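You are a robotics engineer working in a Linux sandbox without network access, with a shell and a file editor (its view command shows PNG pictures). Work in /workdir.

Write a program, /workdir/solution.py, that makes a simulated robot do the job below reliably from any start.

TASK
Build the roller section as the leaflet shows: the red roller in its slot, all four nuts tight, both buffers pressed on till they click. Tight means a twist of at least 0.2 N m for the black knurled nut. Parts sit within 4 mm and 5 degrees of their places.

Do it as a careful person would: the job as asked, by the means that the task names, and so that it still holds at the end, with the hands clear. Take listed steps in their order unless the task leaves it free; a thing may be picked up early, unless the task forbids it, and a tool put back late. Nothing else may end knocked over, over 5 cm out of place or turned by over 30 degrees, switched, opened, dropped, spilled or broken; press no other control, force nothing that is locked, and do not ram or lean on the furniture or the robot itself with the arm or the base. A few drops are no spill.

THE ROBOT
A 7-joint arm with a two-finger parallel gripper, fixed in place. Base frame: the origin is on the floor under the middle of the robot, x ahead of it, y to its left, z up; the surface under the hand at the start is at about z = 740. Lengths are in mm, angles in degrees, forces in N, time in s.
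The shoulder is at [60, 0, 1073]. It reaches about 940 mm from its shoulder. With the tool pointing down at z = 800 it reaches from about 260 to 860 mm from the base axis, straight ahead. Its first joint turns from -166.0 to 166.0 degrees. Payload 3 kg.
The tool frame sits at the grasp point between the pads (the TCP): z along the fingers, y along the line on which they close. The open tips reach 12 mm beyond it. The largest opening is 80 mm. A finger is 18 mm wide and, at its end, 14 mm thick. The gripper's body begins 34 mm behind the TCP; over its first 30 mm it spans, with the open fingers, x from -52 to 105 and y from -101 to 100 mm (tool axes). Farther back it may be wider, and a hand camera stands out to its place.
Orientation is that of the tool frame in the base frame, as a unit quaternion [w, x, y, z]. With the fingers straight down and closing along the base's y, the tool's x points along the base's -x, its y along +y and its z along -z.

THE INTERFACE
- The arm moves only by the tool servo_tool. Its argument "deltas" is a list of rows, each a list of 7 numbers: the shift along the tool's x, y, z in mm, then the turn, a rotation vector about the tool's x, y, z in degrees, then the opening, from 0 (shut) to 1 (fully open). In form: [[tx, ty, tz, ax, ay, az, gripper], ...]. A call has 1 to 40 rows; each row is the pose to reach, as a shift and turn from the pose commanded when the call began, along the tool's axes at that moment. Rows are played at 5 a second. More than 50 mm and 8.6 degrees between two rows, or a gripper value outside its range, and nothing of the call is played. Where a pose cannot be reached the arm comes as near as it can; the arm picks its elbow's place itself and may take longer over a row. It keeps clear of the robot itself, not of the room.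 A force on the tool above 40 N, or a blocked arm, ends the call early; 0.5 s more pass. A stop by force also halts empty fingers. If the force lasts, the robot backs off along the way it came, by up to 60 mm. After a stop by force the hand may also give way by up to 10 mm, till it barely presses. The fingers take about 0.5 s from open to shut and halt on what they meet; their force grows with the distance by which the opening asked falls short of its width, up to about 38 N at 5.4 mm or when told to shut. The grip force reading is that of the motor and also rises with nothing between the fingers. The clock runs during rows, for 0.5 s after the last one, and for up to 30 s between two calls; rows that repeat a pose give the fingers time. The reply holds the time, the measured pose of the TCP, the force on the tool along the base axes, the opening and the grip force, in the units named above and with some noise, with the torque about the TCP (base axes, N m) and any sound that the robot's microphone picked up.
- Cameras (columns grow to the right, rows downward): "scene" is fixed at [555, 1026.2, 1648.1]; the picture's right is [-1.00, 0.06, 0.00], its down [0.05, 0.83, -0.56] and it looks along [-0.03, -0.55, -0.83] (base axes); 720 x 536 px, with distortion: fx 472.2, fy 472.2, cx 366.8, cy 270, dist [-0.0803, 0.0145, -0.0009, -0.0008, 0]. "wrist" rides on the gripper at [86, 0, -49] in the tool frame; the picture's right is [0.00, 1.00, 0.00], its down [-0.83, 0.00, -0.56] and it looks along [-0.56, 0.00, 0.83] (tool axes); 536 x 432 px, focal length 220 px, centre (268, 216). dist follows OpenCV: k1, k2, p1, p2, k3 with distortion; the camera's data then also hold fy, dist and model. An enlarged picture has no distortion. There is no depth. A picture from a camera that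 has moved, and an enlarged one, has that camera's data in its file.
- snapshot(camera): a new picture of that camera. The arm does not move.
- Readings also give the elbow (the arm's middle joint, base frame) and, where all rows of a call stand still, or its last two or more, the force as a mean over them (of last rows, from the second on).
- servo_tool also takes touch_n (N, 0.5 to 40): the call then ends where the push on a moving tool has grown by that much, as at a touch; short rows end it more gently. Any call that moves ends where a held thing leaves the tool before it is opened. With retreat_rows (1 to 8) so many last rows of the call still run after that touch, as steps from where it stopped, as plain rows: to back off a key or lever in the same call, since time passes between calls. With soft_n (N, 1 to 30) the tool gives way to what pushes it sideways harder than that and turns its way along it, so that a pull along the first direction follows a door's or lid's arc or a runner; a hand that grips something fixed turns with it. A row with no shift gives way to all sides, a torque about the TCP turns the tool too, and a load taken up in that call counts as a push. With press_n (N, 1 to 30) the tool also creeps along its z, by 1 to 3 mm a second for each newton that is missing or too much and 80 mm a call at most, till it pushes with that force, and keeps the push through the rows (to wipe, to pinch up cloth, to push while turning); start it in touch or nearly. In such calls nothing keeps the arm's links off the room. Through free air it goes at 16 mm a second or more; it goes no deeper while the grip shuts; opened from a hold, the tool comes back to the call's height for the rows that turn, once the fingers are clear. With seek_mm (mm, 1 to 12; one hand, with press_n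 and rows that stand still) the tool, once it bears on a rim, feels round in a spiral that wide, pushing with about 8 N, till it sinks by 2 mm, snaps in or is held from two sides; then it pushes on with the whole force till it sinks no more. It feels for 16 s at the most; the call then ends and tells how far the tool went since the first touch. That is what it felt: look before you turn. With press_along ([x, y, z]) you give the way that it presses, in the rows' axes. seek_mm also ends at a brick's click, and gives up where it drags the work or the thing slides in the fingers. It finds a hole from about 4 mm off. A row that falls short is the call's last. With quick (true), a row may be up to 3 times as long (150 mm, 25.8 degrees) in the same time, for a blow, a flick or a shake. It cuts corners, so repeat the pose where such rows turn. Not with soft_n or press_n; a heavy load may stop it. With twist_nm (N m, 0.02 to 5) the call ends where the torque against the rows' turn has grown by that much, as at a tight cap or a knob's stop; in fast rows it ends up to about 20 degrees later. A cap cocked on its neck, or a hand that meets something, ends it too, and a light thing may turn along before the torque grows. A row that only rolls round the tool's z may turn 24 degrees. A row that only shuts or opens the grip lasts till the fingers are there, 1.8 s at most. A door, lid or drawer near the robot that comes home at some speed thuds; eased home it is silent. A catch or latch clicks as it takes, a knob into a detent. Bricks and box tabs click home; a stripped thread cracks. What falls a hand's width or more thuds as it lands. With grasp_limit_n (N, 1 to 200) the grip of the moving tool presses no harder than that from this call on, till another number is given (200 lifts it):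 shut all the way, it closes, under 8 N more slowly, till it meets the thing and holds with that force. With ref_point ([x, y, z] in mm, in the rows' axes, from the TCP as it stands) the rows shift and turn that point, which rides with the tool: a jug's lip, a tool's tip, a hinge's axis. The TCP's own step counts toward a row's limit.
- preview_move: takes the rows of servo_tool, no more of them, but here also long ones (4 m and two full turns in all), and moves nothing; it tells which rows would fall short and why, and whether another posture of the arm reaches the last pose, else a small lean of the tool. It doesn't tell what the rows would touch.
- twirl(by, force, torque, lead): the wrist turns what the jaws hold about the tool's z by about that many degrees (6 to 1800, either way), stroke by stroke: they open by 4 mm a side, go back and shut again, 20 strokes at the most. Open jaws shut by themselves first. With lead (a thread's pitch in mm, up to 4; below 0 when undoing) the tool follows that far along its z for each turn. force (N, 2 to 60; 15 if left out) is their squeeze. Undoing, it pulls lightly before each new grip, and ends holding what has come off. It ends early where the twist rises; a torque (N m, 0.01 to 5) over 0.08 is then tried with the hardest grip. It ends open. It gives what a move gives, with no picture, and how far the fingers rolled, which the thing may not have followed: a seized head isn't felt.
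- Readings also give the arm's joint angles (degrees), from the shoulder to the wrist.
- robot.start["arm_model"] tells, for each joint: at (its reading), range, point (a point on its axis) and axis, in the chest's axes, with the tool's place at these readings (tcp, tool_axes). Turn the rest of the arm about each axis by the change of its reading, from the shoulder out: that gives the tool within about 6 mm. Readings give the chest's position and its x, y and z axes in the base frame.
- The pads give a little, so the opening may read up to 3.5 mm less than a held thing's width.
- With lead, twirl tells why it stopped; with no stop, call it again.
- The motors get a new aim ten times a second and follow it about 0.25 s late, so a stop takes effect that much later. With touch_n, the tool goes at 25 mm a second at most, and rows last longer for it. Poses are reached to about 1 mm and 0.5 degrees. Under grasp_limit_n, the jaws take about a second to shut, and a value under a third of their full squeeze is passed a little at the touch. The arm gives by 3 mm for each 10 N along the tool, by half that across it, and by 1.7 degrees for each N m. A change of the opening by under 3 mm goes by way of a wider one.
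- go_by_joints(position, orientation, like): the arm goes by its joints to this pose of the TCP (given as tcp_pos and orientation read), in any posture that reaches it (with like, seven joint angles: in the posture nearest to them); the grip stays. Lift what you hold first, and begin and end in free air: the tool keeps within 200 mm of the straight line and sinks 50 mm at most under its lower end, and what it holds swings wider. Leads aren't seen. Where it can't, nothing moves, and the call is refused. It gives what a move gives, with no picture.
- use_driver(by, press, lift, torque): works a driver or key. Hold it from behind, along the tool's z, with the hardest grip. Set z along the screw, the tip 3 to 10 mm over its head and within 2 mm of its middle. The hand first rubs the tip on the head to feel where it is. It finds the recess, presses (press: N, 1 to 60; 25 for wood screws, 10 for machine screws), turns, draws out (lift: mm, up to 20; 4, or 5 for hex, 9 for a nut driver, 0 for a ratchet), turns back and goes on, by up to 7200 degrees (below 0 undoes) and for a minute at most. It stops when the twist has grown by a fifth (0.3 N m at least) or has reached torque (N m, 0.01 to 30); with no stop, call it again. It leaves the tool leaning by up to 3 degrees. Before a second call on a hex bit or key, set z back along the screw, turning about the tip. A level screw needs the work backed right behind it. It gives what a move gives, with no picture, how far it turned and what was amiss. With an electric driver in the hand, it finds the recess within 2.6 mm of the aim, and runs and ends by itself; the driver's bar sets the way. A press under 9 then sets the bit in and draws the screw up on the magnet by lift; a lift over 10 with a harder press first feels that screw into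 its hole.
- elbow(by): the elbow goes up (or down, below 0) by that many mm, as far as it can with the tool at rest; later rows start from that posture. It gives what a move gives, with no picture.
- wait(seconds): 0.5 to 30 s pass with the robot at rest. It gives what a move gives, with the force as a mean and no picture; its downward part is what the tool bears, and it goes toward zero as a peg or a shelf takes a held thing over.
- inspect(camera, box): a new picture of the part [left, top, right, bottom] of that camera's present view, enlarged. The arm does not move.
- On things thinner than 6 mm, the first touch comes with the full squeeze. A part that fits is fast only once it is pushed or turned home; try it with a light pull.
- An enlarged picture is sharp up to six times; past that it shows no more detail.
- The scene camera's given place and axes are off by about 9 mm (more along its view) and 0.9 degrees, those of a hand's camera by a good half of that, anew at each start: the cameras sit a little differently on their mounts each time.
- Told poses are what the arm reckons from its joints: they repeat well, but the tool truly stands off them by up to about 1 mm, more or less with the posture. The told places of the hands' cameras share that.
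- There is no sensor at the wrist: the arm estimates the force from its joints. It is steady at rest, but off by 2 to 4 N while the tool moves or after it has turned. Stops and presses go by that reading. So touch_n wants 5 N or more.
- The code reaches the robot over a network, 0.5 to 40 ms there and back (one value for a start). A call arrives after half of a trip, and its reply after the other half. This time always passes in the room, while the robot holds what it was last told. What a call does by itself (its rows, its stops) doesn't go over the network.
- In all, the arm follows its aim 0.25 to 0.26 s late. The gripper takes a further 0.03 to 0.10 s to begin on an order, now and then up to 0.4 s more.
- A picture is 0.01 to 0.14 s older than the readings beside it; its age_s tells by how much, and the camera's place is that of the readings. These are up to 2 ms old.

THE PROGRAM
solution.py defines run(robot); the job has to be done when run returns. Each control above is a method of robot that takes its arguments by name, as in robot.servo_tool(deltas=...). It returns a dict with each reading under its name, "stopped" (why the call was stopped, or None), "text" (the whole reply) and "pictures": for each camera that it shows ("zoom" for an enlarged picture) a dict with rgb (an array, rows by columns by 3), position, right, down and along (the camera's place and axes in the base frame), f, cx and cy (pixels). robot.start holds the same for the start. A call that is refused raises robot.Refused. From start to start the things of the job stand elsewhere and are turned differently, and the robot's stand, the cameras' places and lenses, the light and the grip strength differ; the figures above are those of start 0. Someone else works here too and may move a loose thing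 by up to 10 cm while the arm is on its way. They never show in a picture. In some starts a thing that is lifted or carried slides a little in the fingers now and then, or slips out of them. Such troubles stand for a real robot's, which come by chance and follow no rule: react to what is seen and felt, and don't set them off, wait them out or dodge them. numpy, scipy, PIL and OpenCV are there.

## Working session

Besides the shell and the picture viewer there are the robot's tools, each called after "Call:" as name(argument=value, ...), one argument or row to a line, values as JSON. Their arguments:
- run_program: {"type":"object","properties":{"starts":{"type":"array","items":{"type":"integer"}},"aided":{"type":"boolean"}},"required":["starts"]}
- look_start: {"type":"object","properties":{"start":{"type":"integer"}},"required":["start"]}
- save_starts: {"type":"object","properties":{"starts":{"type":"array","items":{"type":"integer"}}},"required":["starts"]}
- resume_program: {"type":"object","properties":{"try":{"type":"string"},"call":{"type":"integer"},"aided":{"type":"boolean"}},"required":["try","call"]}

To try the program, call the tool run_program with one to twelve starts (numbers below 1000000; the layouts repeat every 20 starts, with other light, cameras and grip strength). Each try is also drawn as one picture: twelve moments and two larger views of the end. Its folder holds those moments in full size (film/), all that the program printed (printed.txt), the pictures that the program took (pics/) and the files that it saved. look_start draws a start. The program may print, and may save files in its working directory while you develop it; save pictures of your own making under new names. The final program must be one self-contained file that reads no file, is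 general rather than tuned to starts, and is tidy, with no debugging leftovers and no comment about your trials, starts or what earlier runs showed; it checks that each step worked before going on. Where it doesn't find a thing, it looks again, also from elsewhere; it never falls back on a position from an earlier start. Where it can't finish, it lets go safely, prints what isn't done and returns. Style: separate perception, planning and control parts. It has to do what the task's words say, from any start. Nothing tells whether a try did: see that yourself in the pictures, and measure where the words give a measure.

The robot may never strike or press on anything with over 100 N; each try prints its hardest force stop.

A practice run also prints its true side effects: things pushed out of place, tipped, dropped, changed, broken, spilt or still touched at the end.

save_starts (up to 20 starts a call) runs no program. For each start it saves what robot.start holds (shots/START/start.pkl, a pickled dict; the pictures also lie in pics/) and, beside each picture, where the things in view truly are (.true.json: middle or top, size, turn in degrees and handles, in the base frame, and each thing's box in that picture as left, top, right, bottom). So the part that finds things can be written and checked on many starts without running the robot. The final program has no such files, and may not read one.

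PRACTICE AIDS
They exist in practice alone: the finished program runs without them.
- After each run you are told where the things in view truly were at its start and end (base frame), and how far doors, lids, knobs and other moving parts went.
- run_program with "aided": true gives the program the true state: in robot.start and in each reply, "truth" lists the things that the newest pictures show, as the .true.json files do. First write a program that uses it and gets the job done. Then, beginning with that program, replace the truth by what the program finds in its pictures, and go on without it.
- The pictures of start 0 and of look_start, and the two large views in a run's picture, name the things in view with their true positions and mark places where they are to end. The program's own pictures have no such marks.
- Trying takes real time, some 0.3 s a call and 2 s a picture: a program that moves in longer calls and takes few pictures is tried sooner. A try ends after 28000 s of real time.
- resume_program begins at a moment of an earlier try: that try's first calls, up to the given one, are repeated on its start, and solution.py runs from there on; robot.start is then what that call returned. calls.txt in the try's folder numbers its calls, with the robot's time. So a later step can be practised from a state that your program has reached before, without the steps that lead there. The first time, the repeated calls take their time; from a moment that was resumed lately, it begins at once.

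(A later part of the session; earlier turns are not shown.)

Call:
run_program(
  starts=[5062,17263,30464,41865,52066,63268,74469,85670,96871,107072,218273,329475],
)

```text
start 5062: the program ran to its end; ended at 1656 s after 920 calls; force stops 0; side effects: none; picture: runs/073_start5062/film.png
truly, at the start (base frame, mm): grey drum roller middle [695.0, 90.0, 770.0], turned 135.0 degrees; grey drum roller middle [599.0, 186.0, 770.0], turned 135.0 degrees; grey drum roller middle [827.0, 170.0, 770.0], turned 135.0 degrees; red brake roller middle [647.0, 138.0, 770.0], turned 135.0 degrees; grey drum roller middle [779.0, 218.0, 770.0], turned 135.0 degrees; blue keeper bar middle [427.0, 415.0, 758.0], turned 130.0 degrees; blue keeper bar middle [393.0, 379.0, 758.0], turned 135.0 degrees; black knurled nut middle [381.0, 650.0, 753.0], turned 132.0 degrees; black knurled nut middle [355.0, 690.0, 753.0], turned 141.0 degrees; yellow end buffer middle [304.0, 748.0, 768.0], turned 134.0 degrees; black knurled nut middle [340.0, 629.0, 753.0], turned 135.0 degrees; black knurled nut middle [301.0, 668.0, 753.0], turned 135.0 degrees; yellow end buffer middle [253.0, 695.0, 768.0], turned 133.0 degrees; leaflet middle [333.0, 219.0, 873.0], turned 133.0 degrees
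truly, at the end (base frame, mm): grey drum roller middle [514.0, 484.0, 782.0], turned 135.0 degrees; grey drum roller middle [559.0, 439.0, 782.0], turned 135.0 degrees; grey drum roller middle [469.0, 530.0, 782.0], turned 135.0 degrees; red brake roller middle [605.0, 394.0, 782.0], turned 135.0 degrees; grey drum roller middle [650.0, 349.0, 782.0], turned 135.0 degrees; blue keeper bar middle [591.0, 471.0, 790.0], turned 135.0 degrees; blue keeper bar middle [528.0, 406.0, 790.0], turned 135.0 degrees; black knurled nut middle [395.0, 538.0, 800.0], turned 108.0 degrees; black knurled nut middle [459.0, 602.0, 800.0], turned 116.0 degrees; yellow end buffer middle [741.0, 308.0, 766.0], turned 140.0 degrees; black knurled nut middle [658.0, 275.0, 800.0], turned 111.0 degrees; black knurled nut middle [722.0, 339.0, 800.0], turned 107.0 degrees; yellow end buffer middle [681.0, 335.0, 758.0], turned -68.0 degrees; leaflet middle [333.0, 219.0, 873.0], turned 133.0 degrees
roller 5: the hand has no room to take the grey roller
roller 5: the grey roller is not where it was
nut 3: the nut is not where it was
buffer 1: buffer 1 is not on its post
buffer 1: a move fell short
buffer 1: a move fell short
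buffer 1: a move fell short
buffer 1: a move fell short
buffer 1: buffer 1 is not on its post
buffer 1: buffer 1 is not on its post
buffer 1: the hand has no room to take the buffer
buffer 1: no loose buffer is in sight
buffer 1: the hand has no room to take the buffer
Stopped: buffer 1 could not be fitted. Not done: buffer 1, buffer 2.

start 17263: the program ran to its end; ended at 1282 s after 764 calls; force stops 0; side effects: none; picture: runs/073_start17263/film.png
truly, at the start (base frame, mm): grey drum roller middle [695.0, 90.0, 770.0], turned 135.0 degrees; grey drum roller middle [599.0, 186.0, 770.0], turned 135.0 degrees; grey drum roller middle [827.0, 170.0, 770.0], turned 135.0 degrees; red brake roller middle [647.0, 138.0, 770.0], turned 135.0 degrees; grey drum roller middle [779.0, 218.0, 770.0], turned 135.0 degrees; blue keeper bar middle [436.0, 429.0, 758.0], turned 135.0 degrees; blue keeper bar middle [387.0, 369.0, 758.0], turned 135.0 degrees; black knurled nut middle [383.0, 671.0, 753.0], turned 135.0 degrees; black knurled nut middle [359.0, 709.0, 753.0], turned 135.0 degrees; yellow end buffer middle [320.0, 747.0, 768.0], turned 132.0 degrees; black knurled nut middle [337.0, 612.0, 753.0], turned 137.0 degrees; black knurled nut middle [294.0, 684.0, 753.0], turned 136.0 degrees; yellow end buffer middle [273.0, 730.0, 768.0], turned 131.0 degrees; leaflet middle [297.0, 271.0, 873.0], turned 134.0 degrees
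truly, at the end (base frame, mm): grey drum roller middle [650.0, 349.0, 782.0], turned 135.0 degrees; grey drum roller middle [605.0, 393.0, 782.0], turned 135.0 degrees; grey drum roller middle [560.0, 439.0, 782.0], turned 135.0 degrees; red brake roller middle [514.0, 485.0, 782.0], turned 135.0 degrees; grey drum roller middle [469.0, 530.0, 782.0], turned 135.0 degrees; blue keeper bar middle [592.0, 470.0, 790.0], turned 135.0 degrees; blue keeper bar middle [526.0, 406.0, 790.0], turned 135.0 degrees; black knurled nut middle [722.0, 339.0, 800.0], turned 113.0 degrees; black knurled nut middle [459.0, 602.0, 800.0], turned 156.0 degrees; yellow end buffer middle [422.0, 602.0, 810.0], turned 132.0 degrees; black knurled nut middle [658.0, 275.0, 800.0], turned 114.0 degrees; black knurled nut middle [395.0, 538.0, 800.0], turned 113.0 degrees; yellow end buffer middle [395.0, 576.0, 810.0], turned 88.0 degrees; leaflet middle [297.0, 271.0, 873.0], turned 134.0 degrees
roller 1: the part slipped out of the fingers
The roller section is built.

start 30464: the program ran to its end; ended at 1666 s after 914 calls; force stops 0; side effects: none; picture: runs/073_start30464/film.png
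truly, at the start (base frame, mm): grey drum roller middle [695.0, 90.0, 770.0], turned 135.0 degrees; grey drum roller middle [599.0, 186.0, 770.0], turned 135.0 degrees; grey drum roller middle [827.0, 170.0, 770.0], turned 135.0 degrees; red brake roller middle [647.0, 138.0, 770.0], turned 135.0 degrees; grey drum roller middle [779.0, 218.0, 770.0], turned 135.0 degrees; blue keeper bar middle [417.0, 445.0, 758.0], turned 132.0 degrees; blue keeper bar middle [361.0, 390.0, 758.0], turned 132.0 degrees; black knurled nut middle [383.0, 671.0, 753.0], turned 135.0 degrees; black knurled nut middle [341.0, 695.0, 753.0], turned 124.0 degrees; yellow end buffer middle [321.0, 748.0, 768.0], turned 138.0 degrees; black knurled nut middle [355.0, 623.0, 753.0], turned 135.0 degrees; black knurled nut middle [301.0, 668.0, 753.0], turned 135.0 degrees; yellow end buffer middle [273.0, 717.0, 768.0], turned 136.0 degrees; leaflet middle [340.0, 220.0, 873.0], turned 135.0 degrees
truly, at the end (base frame, mm): grey drum roller middle [650.0, 349.0, 782.0], turned 135.0 degrees; grey drum roller middle [605.0, 394.0, 782.0], turned 135.0 degrees; grey drum roller middle [559.0, 439.0, 782.0], turned 135.0 degrees; red brake roller middle [514.0, 484.0, 782.0], turned 135.0 degrees; grey drum roller middle [469.0, 530.0, 782.0], turned 135.0 degrees; blue keeper bar middle [591.0, 471.0, 790.0], turned 135.0 degrees; blue keeper bar middle [527.0, 406.0, 790.0], turned 135.0 degrees; black knurled nut middle [395.0, 538.0, 800.0], turned 73.0 degrees; black knurled nut middle [722.0, 339.0, 800.0], turned 100.0 degrees; yellow end buffer middle [395.0, 576.0, 810.0], turned 89.0 degrees; black knurled nut middle [459.0, 602.0, 800.0], turned 132.0 degrees; black knurled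 nut middle [658.0, 275.0, 800.0], turned 118.0 degrees; yellow end buffer middle [422.0, 602.0, 810.0], turned 136.0 degrees; leaflet middle [333.0, 210.0, 873.0], turned 133.0 degrees
nut 1: the part slipped out of the fingers
nut 1: nut 1 has not taken the thread, so it is to be turned over
nut 1: a move was stopped: stopped in row 9: the arm was blocked; the commanded pose is now the measured one
nut 1: the nut sits badly in the fingers
nut 1: nut 1 has not taken the thread, so it is to be turned over
buffer 1: the buffer is not where it was
buffer 1: the part slipped out of the fingers
buffer 1: buffer 1 is not on its post
The roller section is built.

start 41865: the program ran to its end; ended at 1204 s after 735 calls; force stops 0; side effects: none; picture: runs/073_start41865/film.png
truly, at the start (base frame, mm): grey drum roller middle [695.0, 90.0, 770.0], turned 135.0 degrees; grey drum roller middle [599.0, 186.0, 770.0], turned 135.0 degrees; grey drum roller middle [827.0, 170.0, 770.0], turned 135.0 degrees; red brake roller middle [647.0, 138.0, 770.0], turned 135.0 degrees; grey drum roller middle [779.0, 218.0, 770.0], turned 135.0 degrees; blue keeper bar middle [436.0, 417.0, 758.0], turned 138.0 degrees; blue keeper bar middle [393.0, 373.0, 758.0], turned 135.0 degrees; black knurled nut middle [383.0, 671.0, 753.0], turned 135.0 degrees; black knurled nut middle [337.0, 727.0, 753.0], turned 131.0 degrees; yellow end buffer middle [289.0, 743.0, 768.0], turned 131.0 degrees; black knurled nut middle [340.0, 629.0, 753.0], turned 135.0 degrees; black knurled nut middle [301.0, 668.0, 753.0], turned 135.0 degrees; yellow end buffer middle [274.0, 700.0, 768.0], turned 139.0 degrees; leaflet middle [340.0, 220.0, 873.0], turned 135.0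 degrees
truly, at the end (base frame, mm): grey drum roller middle [650.0, 349.0, 782.0], turned 135.0 degrees; grey drum roller middle [605.0, 394.0, 782.0], turned 135.0 degrees; grey drum roller middle [560.0, 439.0, 782.0], turned 135.0 degrees; red brake roller middle [515.0, 484.0, 782.0], turned 135.0 degrees; grey drum roller middle [469.0, 529.0, 782.0], turned 135.0 degrees; blue keeper bar middle [591.0, 471.0, 790.0], turned 135.0 degrees; blue keeper bar middle [527.0, 405.0, 790.0], turned 135.0 degrees; black knurled nut middle [722.0, 339.0, 800.0], turned 115.0 degrees; black knurled nut middle [459.0, 602.0, 800.0], turned 110.0 degrees; yellow end buffer middle [422.0, 602.0, 810.0], turned 131.0 degrees; black knurled nut middle [658.0, 275.0, 800.0], turned 115.0 degrees; black knurled nut middle [395.0, 538.0, 800.0], turned 114.0 degrees; yellow end buffer middle [395.0, 576.0, 810.0], turned 95.0 degrees; leaflet middle [340.0, 220.0, 873.0], turned 135.0 degrees
The roller section is built.

start 52066: the program ran to its end; ended at 1264 s after 767 calls; force stops 0; side effects: none; picture: runs/073_start52066/film.png
truly, at the start (base frame, mm): grey drum roller middle [695.0, 90.0, 770.0], turned 135.0 degrees; grey drum roller middle [599.0, 186.0, 770.0], turned 135.0 degrees; grey drum roller middle [827.0, 170.0, 770.0], turned 135.0 degrees; red brake roller middle [647.0, 138.0, 770.0], turned 135.0 degrees; grey drum roller middle [779.0, 218.0, 770.0], turned 135.0 degrees; blue keeper bar middle [430.0, 416.0, 758.0], turned 135.0 degrees; blue keeper bar middle [391.0, 377.0, 758.0], turned 135.0 degrees; black knurled nut middle [386.0, 687.0, 753.0], turned 133.0 degrees; black knurled nut middle [332.0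, 723.0, 753.0], turned 133.0 degrees; yellow end buffer middle [290.0, 757.0, 768.0], turned 135.0 degrees; black knurled nut middle [357.0, 629.0, 753.0], turned 130.0 degrees; black knurled nut middle [315.0, 651.0, 753.0], turned 145.0 degrees; yellow end buffer middle [258.0, 693.0, 768.0], turned 149.0 degrees; leaflet middle [304.0, 253.0, 873.0], turned 137.0 degrees
truly, at the end (base frame, mm): grey drum roller middle [650.0, 349.0, 782.0], turned 135.0 degrees; grey drum roller middle [605.0, 394.0, 782.0], turned 135.0 degrees; grey drum roller middle [559.0, 439.0, 782.0], turned 135.0 degrees; red brake roller middle [515.0, 484.0, 782.0], turned 135.0 degrees; grey drum roller middle [469.0, 530.0, 782.0], turned 135.0 degrees; blue keeper bar middle [591.0, 471.0, 790.0], turned 135.0 degrees; blue keeper bar middle [527.0, 406.0, 790.0], turned 135.0 degrees; black knurled nut middle [722.0, 339.0, 800.0], turned 116.0 degrees; black knurled nut middle [459.0, 602.0, 800.0], turned 116.0 degrees; yellow end buffer middle [422.0, 602.0, 810.0], turned 135.0 degrees; black knurled nut middle [658.0, 275.0, 800.0], turned 113.0 degrees; black knurled nut middle [395.0, 538.0, 800.0], turned 128.0 degrees; yellow end buffer middle [395.0, 576.0, 810.0], turned 104.0 degrees; leaflet middle [304.0, 253.0, 873.0], turned 137.0 degrees
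roller 5: the hand has no room to take the grey roller
The roller section is built.

start 63268: the program ran to its end; ended at 1213 s after 738 calls; force stops 0; side effects: none; picture: runs/073_start63268/film.png
truly, at the start (base frame, mm): grey drum roller middle [695.0, 90.0, 770.0], turned 135.0 degrees; grey drum roller middle [599.0, 186.0, 770.0], turned 135.0 degrees; grey drum roller middle [827.0, 170.0, 770.0], turned 135.0 degrees; red brake roller middle [647.0, 138.0, 770.0], turned 135.0 degrees; grey drum roller middle [779.0, 218.0, 770.0], turned 135.0 degrees; blue keeper bar middle [422.0, 417.0, 758.0], turned 132.0 degrees; blue keeper bar middle [392.0, 369.0, 758.0], turned 136.0 degrees; black knurled nut middle [368.0, 661.0, 753.0], turned 129.0 degrees; black knurled nut middle [343.0, 711.0, 753.0], turned 135.0 degrees; yellow end buffer middle [297.0, 729.0, 768.0], turned 138.0 degrees; black knurled nut middle [336.0, 613.0, 753.0], turned 129.0 degrees; black knurled nut middle [315.0, 679.0, 753.0], turned 137.0 degrees; yellow end buffer middle [261.0, 708.0, 768.0], turned 135.0 degrees; leaflet middle [297.0, 258.0, 873.0], turned 134.0 degrees
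truly, at the end (base frame, mm): grey drum roller middle [650.0, 348.0, 782.0], turned 135.0 degrees; grey drum roller middle [605.0, 394.0, 782.0], turned 135.0 degrees; grey drum roller middle [560.0, 439.0, 782.0], turned 135.0 degrees; red brake roller middle [514.0, 485.0, 782.0], turned 135.0 degrees; grey drum roller middle [469.0, 529.0, 782.0], turned 135.0 degrees; blue keeper bar middle [591.0, 471.0, 790.0], turned 135.0 degrees; blue keeper bar middle [527.0, 406.0, 790.0], turned 135.0 degrees; black knurled nut middle [459.0, 602.0, 800.0], turned 109.0 degrees; black knurled nut middle [722.0, 339.0, 800.0], turned 114.0 degrees; yellow end buffer middle [422.0, 602.0, 810.0], turned 139.0 degrees; black knurled nut middle [395.0, 538.0, 800.0], turned 124.0 degrees; black knurled nut middle [658.0, 275.0, 800.0], turned 114.0 degrees; yellow end buffer middle [395.0, 576.0, 810.0], turned 170.0 degrees; leaflet middle [297.0, 258.0, 873.0], turned 134.0 degrees
roller 1: the part slipped out of the fingers
The roller section is built.

start 74469: the program ran to its end; ended at 1190 s after 706 calls; force stops 0; side effects: none; picture: runs/073_start74469/film.png
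truly, at the start (base frame, mm): grey drum roller middle [695.0, 90.0, 770.0], turned 135.0 degrees; grey drum roller middle [599.0, 186.0, 770.0], turned 135.0 degrees; grey drum roller middle [827.0, 170.0, 770.0], turned 135.0 degrees; red brake roller middle [647.0, 138.0, 770.0], turned 135.0 degrees; grey drum roller middle [779.0, 218.0, 770.0], turned 135.0 degrees; blue keeper bar middle [434.0, 417.0, 758.0], turned 133.0 degrees; blue keeper bar middle [401.0, 382.0, 758.0], turned 136.0 degrees; black knurled nut middle [375.0, 657.0, 753.0], turned 131.0 degrees; black knurled nut middle [337.0, 695.0, 753.0], turned 143.0 degrees; yellow end buffer middle [286.0, 753.0, 768.0], turned 142.0 degrees; black knurled nut middle [340.0, 613.0, 753.0], turned 129.0 degrees; black knurled nut middle [301.0, 668.0, 753.0], turned 135.0 degrees; yellow end buffer middle [274.0, 700.0, 768.0], turned 139.0 degrees; leaflet middle [340.0, 220.0, 873.0], turned 135.0 degrees
truly, at the end (base frame, mm): grey drum roller middle [650.0, 349.0, 782.0], turned 135.0 degrees; grey drum roller middle [604.0, 394.0, 782.0], turned 135.0 degrees; grey drum roller middle [560.0, 439.0, 782.0], turned 135.0 degrees; red brake roller middle [514.0, 484.0, 782.0], turned 135.0 degrees; grey drum roller middle [469.0, 529.0, 782.0], turned 135.0 degrees; blue keeper bar middle [591.0, 471.0, 790.0], turned 135.0 degrees; blue keeper bar middle [526.0, 407.0, 790.0], turned 135.0 degrees; black knurled nut middle [722.0, 339.0, 800.0], turned 109.0 degrees; black knurled nut middle [459.0, 602.0, 800.0], turned 119.0 degrees; yellow end buffer middle [421.0, 602.0, 810.0], turned 146.0 degrees; black knurled nut middle [658.0, 275.0, 800.0], turned 106.0 degrees; black knurled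 nut middle [395.0, 538.0, 800.0], turned 114.0 degrees; yellow end buffer middle [395.0, 576.0, 810.0], turned 91.0 degrees; leaflet middle [340.0, 220.0, 873.0], turned 135.0 degrees
The roller section is built.

start 85670: the program ran to its end; ended at 1284 s after 750 calls; force stops 0; side effects: none; picture: runs/073_start85670/film.png
truly, at the start (base frame, mm): grey drum roller middle [695.0, 90.0, 770.0], turned 135.0 degrees; grey drum roller middle [599.0, 186.0, 770.0], turned 135.0 degrees; grey drum roller middle [827.0, 170.0, 770.0], turned 135.0 degrees; red brake roller middle [647.0, 138.0, 770.0], turned 135.0 degrees; grey drum roller middle [779.0, 218.0, 770.0], turned 135.0 degrees; blue keeper bar middle [436.0, 414.0, 758.0], turned 138.0 degrees; blue keeper bar middle [395.0, 370.0, 758.0], turned 135.0 degrees; black knurled nut middle [367.0, 664.0, 753.0], turned 139.0 degrees; black knurled nut middle [319.0, 716.0, 753.0], turned 153.0 degrees; yellow end buffer middle [288.0, 751.0, 768.0], turned 133.0 degrees; black knurled nut middle [340.0, 629.0, 753.0], turned 135.0 degrees; black knurled nut middle [301.0, 668.0, 753.0], turned 135.0 degrees; yellow end buffer middle [259.0, 706.0, 768.0], turned 137.0 degrees; leaflet middle [313.0, 254.0, 873.0], turned 132.0 degrees
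truly, at the end (base frame, mm): grey drum roller middle [650.0, 349.0, 782.0], turned 135.0 degrees; grey drum roller middle [604.0, 394.0, 782.0], turned 135.0 degrees; grey drum roller middle [559.0, 440.0, 782.0], turned 135.0 degrees; red brake roller middle [514.0, 484.0, 782.0], turned 135.0 degrees; grey drum roller middle [469.0, 530.0, 782.0], turned 135.0 degrees; blue keeper bar middle [591.0, 471.0, 790.0], turned 135.0 degrees; blue keeper bar middle [527.0, 407.0, 790.0], turned 135.0 degrees; black knurled nut middle [722.0, 339.0, 800.0], turned 118.0 degrees; black knurled nut middle [459.0, 602.0, 800.0], turned 133.0 degrees; yellow end buffer middle [421.0, 602.0, 810.0], turned 133.0 degrees; black knurled nut middle [658.0, 275.0, 800.0], turned 114.0 degrees; black knurled nut middle [395.0, 538.0, 800.0], turned 115.0 degrees; yellow end buffer middle [395.0, 576.0, 810.0], turned -177.0 degrees; leaflet middle [313.0, 254.0, 873.0], turned 132.0 degrees
bar 2: the keeper bar is not where it was
The roller section is built.

start 96871: the program ran to its end; ended at 1175 s after 706 calls; force stops 0; side effects: none; picture: runs/073_start96871/film.png
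truly, at the start (base frame, mm): grey drum roller middle [695.0, 90.0, 770.0], turned 135.0 degrees; grey drum roller middle [599.0, 186.0, 770.0], turned 135.0 degrees; grey drum roller middle [827.0, 170.0, 770.0], turned 135.0 degrees; red brake roller middle [647.0, 138.0, 770.0], turned 135.0 degrees; grey drum roller middle [779.0, 218.0, 770.0], turned 135.0 degrees; blue keeper bar middle [445.0, 422.0, 758.0], turned 134.0 degrees; blue keeper bar middle [388.0, 369.0, 758.0], turned 133.0 degrees; black knurled nut middle [383.0, 671.0, 753.0], turned 135.0 degrees; black knurled nut middle [339.0, 690.0, 753.0], turned 134.0 degrees; yellow end buffer middle [319.0, 746.0, 768.0], turned 139.0 degrees; black knurled nut middle [351.0, 642.0, 753.0], turned 133.0 degrees; black knurled nut middle [279.0, 679.0, 753.0], turned 123.0 degrees; yellow end buffer middle [258.0, 723.0, 768.0], turned 138.0 degrees; leaflet middle [336.0, 215.0, 873.0], turned 135.0 degrees
truly, at the end (base frame, mm): grey drum roller middle [650.0, 348.0, 782.0], turned 135.0 degrees; grey drum roller middle [605.0, 393.0, 782.0], turned 135.0 degrees; grey drum roller middle [560.0, 439.0, 782.0], turned 135.0 degrees; red brake roller middle [514.0, 484.0, 782.0], turned 135.0 degrees; grey drum roller middle [469.0, 530.0, 782.0], turned 135.0 degrees; blue keeper bar middle [591.0, 471.0, 790.0], turned 135.0 degrees; blue keeper bar middle [526.0, 407.0, 790.0], turned 135.0 degrees; black knurled nut middle [722.0, 339.0, 800.0], turned 125.0 degrees; black knurled nut middle [459.0, 602.0, 800.0], turned 114.0 degrees; yellow end buffer middle [422.0, 602.0, 810.0], turned 139.0 degrees; black knurled nut middle [658.0, 275.0, 800.0], turned 98.0 degrees; black knurled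 nut middle [395.0, 538.0, 800.0], turned 103.0 degrees; yellow end buffer middle [395.0, 576.0, 810.0], turned 90.0 degrees; leaflet middle [336.0, 215.0, 873.0], turned 135.0 degrees
The roller section is built.

start 107072: the program ran to its end; ended at 1195 s after 707 calls; force stops 0; side effects: none; picture: runs/073_start107072/film.png
truly, at the start (base frame, mm): grey drum roller middle [695.0, 90.0, 770.0], turned 135.0 degrees; grey drum roller middle [599.0, 186.0, 770.0], turned 135.0 degrees; grey drum roller middle [827.0, 170.0, 770.0], turned 135.0 degrees; red brake roller middle [647.0, 138.0, 770.0], turned 135.0 degrees; grey drum roller middle [779.0, 218.0, 770.0], turned 135.0 degrees; blue keeper bar middle [396.0, 440.0, 758.0], turned 133.0 degrees; blue keeper bar middle [366.0, 394.0, 758.0], turned 133.0 degrees; black knurled nut middle [383.0, 672.0, 753.0], turned 136.0 degrees; black knurled nut middle [329.0, 704.0, 753.0], turned 131.0 degrees; yellow end buffer middle [294.0, 737.0, 768.0], turned 137.0 degrees; black knurled nut middle [340.0, 629.0, 753.0], turned 135.0 degrees; black knurled nut middle [302.0, 669.0, 753.0], turned 132.0 degrees; yellow end buffer middle [261.0, 708.0, 768.0], turned 135.0 degrees; leaflet middle [314.0, 250.0, 873.0], turned 134.0 degrees
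truly, at the end (base frame, mm): grey drum roller middle [650.0, 348.0, 782.0], turned 135.0 degrees; grey drum roller middle [604.0, 394.0, 782.0], turned 135.0 degrees; grey drum roller middle [559.0, 439.0, 782.0], turned 135.0 degrees; red brake roller middle [514.0, 485.0, 782.0], turned 135.0 degrees; grey drum roller middle [469.0, 530.0, 782.0], turned 135.0 degrees; blue keeper bar middle [590.0, 472.0, 790.0], turned 135.0 degrees; blue keeper bar middle [526.0, 406.0, 790.0], turned 135.0 degrees; black knurled nut middle [722.0, 339.0, 800.0], turned 113.0 degrees; black knurled nut middle [459.0, 602.0, 800.0], turned 111.0 degrees; yellow end buffer middle [421.0, 602.0, 810.0], turned 138.0 degrees; black knurled nut middle [658.0, 275.0, 800.0], turned 112.0 degrees; black knurled nut middle [395.0, 538.0, 800.0], turned 112.0 degrees; yellow end buffer middle [395.0, 576.0, 810.0], turned 180.0 degrees; leaflet middle [314.0, 250.0, 873.0], turned 134.0 degrees
The roller section is built.

start 218273: the program ran to its end; ended at 1208 s after 721 calls; force stops 0; side effects: none; picture: runs/073_start218273/film.png
truly, at the start (base frame, mm): grey drum roller middle [695.0, 90.0, 770.0], turned 135.0 degrees; grey drum roller middle [599.0, 186.0, 770.0], turned 135.0 degrees; grey drum roller middle [827.0, 170.0, 770.0], turned 135.0 degrees; red brake roller middle [647.0, 138.0, 770.0], turned 135.0 degrees; grey drum roller middle [779.0, 218.0, 770.0], turned 135.0 degrees; blue keeper bar middle [421.0, 411.0, 758.0], turned 137.0 degrees; blue keeper bar middle [346.0, 378.0, 748.0], turned 132.0 degrees; black knurled nut middle [380.0, 654.0, 753.0], turned 131.0 degrees; black knurled nut middle [342.0, 693.0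, 753.0], turned 122.0 degrees; yellow end buffer middle [303.0, 748.0, 768.0], turned 125.0 degrees; black knurled nut middle [340.0, 629.0, 753.0], turned 135.0 degrees; black knurled nut middle [284.0, 672.0, 753.0], turned 135.0 degrees; yellow end buffer middle [246.0, 713.0, 768.0], turned 136.0 degrees; leaflet middle [323.0, 230.0, 873.0], turned 135.0 degrees
truly, at the end (base frame, mm): grey drum roller middle [650.0, 349.0, 782.0], turned 135.0 degrees; grey drum roller middle [605.0, 393.0, 782.0], turned 135.0 degrees; grey drum roller middle [560.0, 439.0, 782.0], turned 135.0 degrees; red brake roller middle [514.0, 485.0, 782.0], turned 135.0 degrees; grey drum roller middle [469.0, 529.0, 782.0], turned 135.0 degrees; blue keeper bar middle [591.0, 471.0, 790.0], turned 135.0 degrees; blue keeper bar middle [527.0, 406.0, 790.0], turned 135.0 degrees; black knurled nut middle [722.0, 339.0, 800.0], turned 111.0 degrees; black knurled nut middle [459.0, 602.0, 800.0], turned 103.0 degrees; yellow end buffer middle [422.0, 602.0, 810.0], turned 125.0 degrees; black knurled nut middle [658.0, 275.0, 800.0], turned 116.0 degrees; black knurled nut middle [395.0, 538.0, 800.0], turned 115.0 degrees; yellow end buffer middle [395.0, 576.0, 810.0], turned -179.0 degrees; leaflet middle [323.0, 230.0, 873.0], turned 135.0 degrees
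The roller section is built.

start 329475: the program ran to its end; ended at 1161 s after 711 calls; force stops 0; side effects: none; picture: runs/073_start329475/film.png
truly, at the start (base frame, mm): grey drum roller middle [695.0, 90.0, 770.0], turned 135.0 degrees; grey drum roller middle [599.0, 186.0, 770.0], turned 135.0 degrees; grey drum roller middle [827.0, 170.0, 770.0], turned 135.0 degrees; red brake roller middle [647.0, 138.0, 770.0], turned 135.0 degrees; grey drum roller middle [779.0, 218.0, 770.0], turned 135.0 degrees; blue keeper bar middle [427.0, 411.0, 758.0], turned 138.0 degrees; blue keeper bar middle [378.0, 368.0, 753.0], turned 140.0 degrees; black knurled nut middle [368.0, 664.0, 753.0], turned 130.0 degrees; black knurled nut middle [343.0, 710.0, 753.0], turned 142.0 degrees; yellow end buffer middle [305.0, 749.0, 768.0], turned 160.0 degrees; black knurled nut middle [340.0, 629.0, 753.0], turned 135.0 degrees; black knurled nut middle [301.0, 668.0, 753.0], turned 135.0 degrees; yellow end buffer middle [278.0, 706.0, 768.0], turned 139.0 degrees; leaflet middle [370.0, 178.0, 873.0], turned 134.0 degrees
truly, at the end (base frame, mm): grey drum roller middle [650.0, 349.0, 782.0], turned 135.0 degrees; grey drum roller middle [604.0, 394.0, 782.0], turned 135.0 degrees; grey drum roller middle [559.0, 439.0, 782.0], turned 135.0 degrees; red brake roller middle [514.0, 485.0, 782.0], turned 135.0 degrees; grey drum roller middle [469.0, 530.0, 782.0], turned 135.0 degrees; blue keeper bar middle [591.0, 471.0, 790.0], turned 135.0 degrees; blue keeper bar middle [527.0, 406.0, 790.0], turned 135.0 degrees; black knurled nut middle [722.0, 339.0, 800.0], turned 108.0 degrees; black knurled nut middle [459.0, 602.0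, 800.0], turned 119.0 degrees; yellow end buffer middle [421.0, 602.0, 810.0], turned 161.0 degrees; black knurled nut middle [658.0, 275.0, 800.0], turned 112.0 degrees; black knurled nut middle [395.0, 538.0, 800.0], turned 112.0 degrees; yellow end buffer middle [395.0, 576.0, 810.0], turned 94.0 degrees; leaflet middle [370.0, 178.0, 873.0], turned 134.0 degrees
The roller section is built.
```

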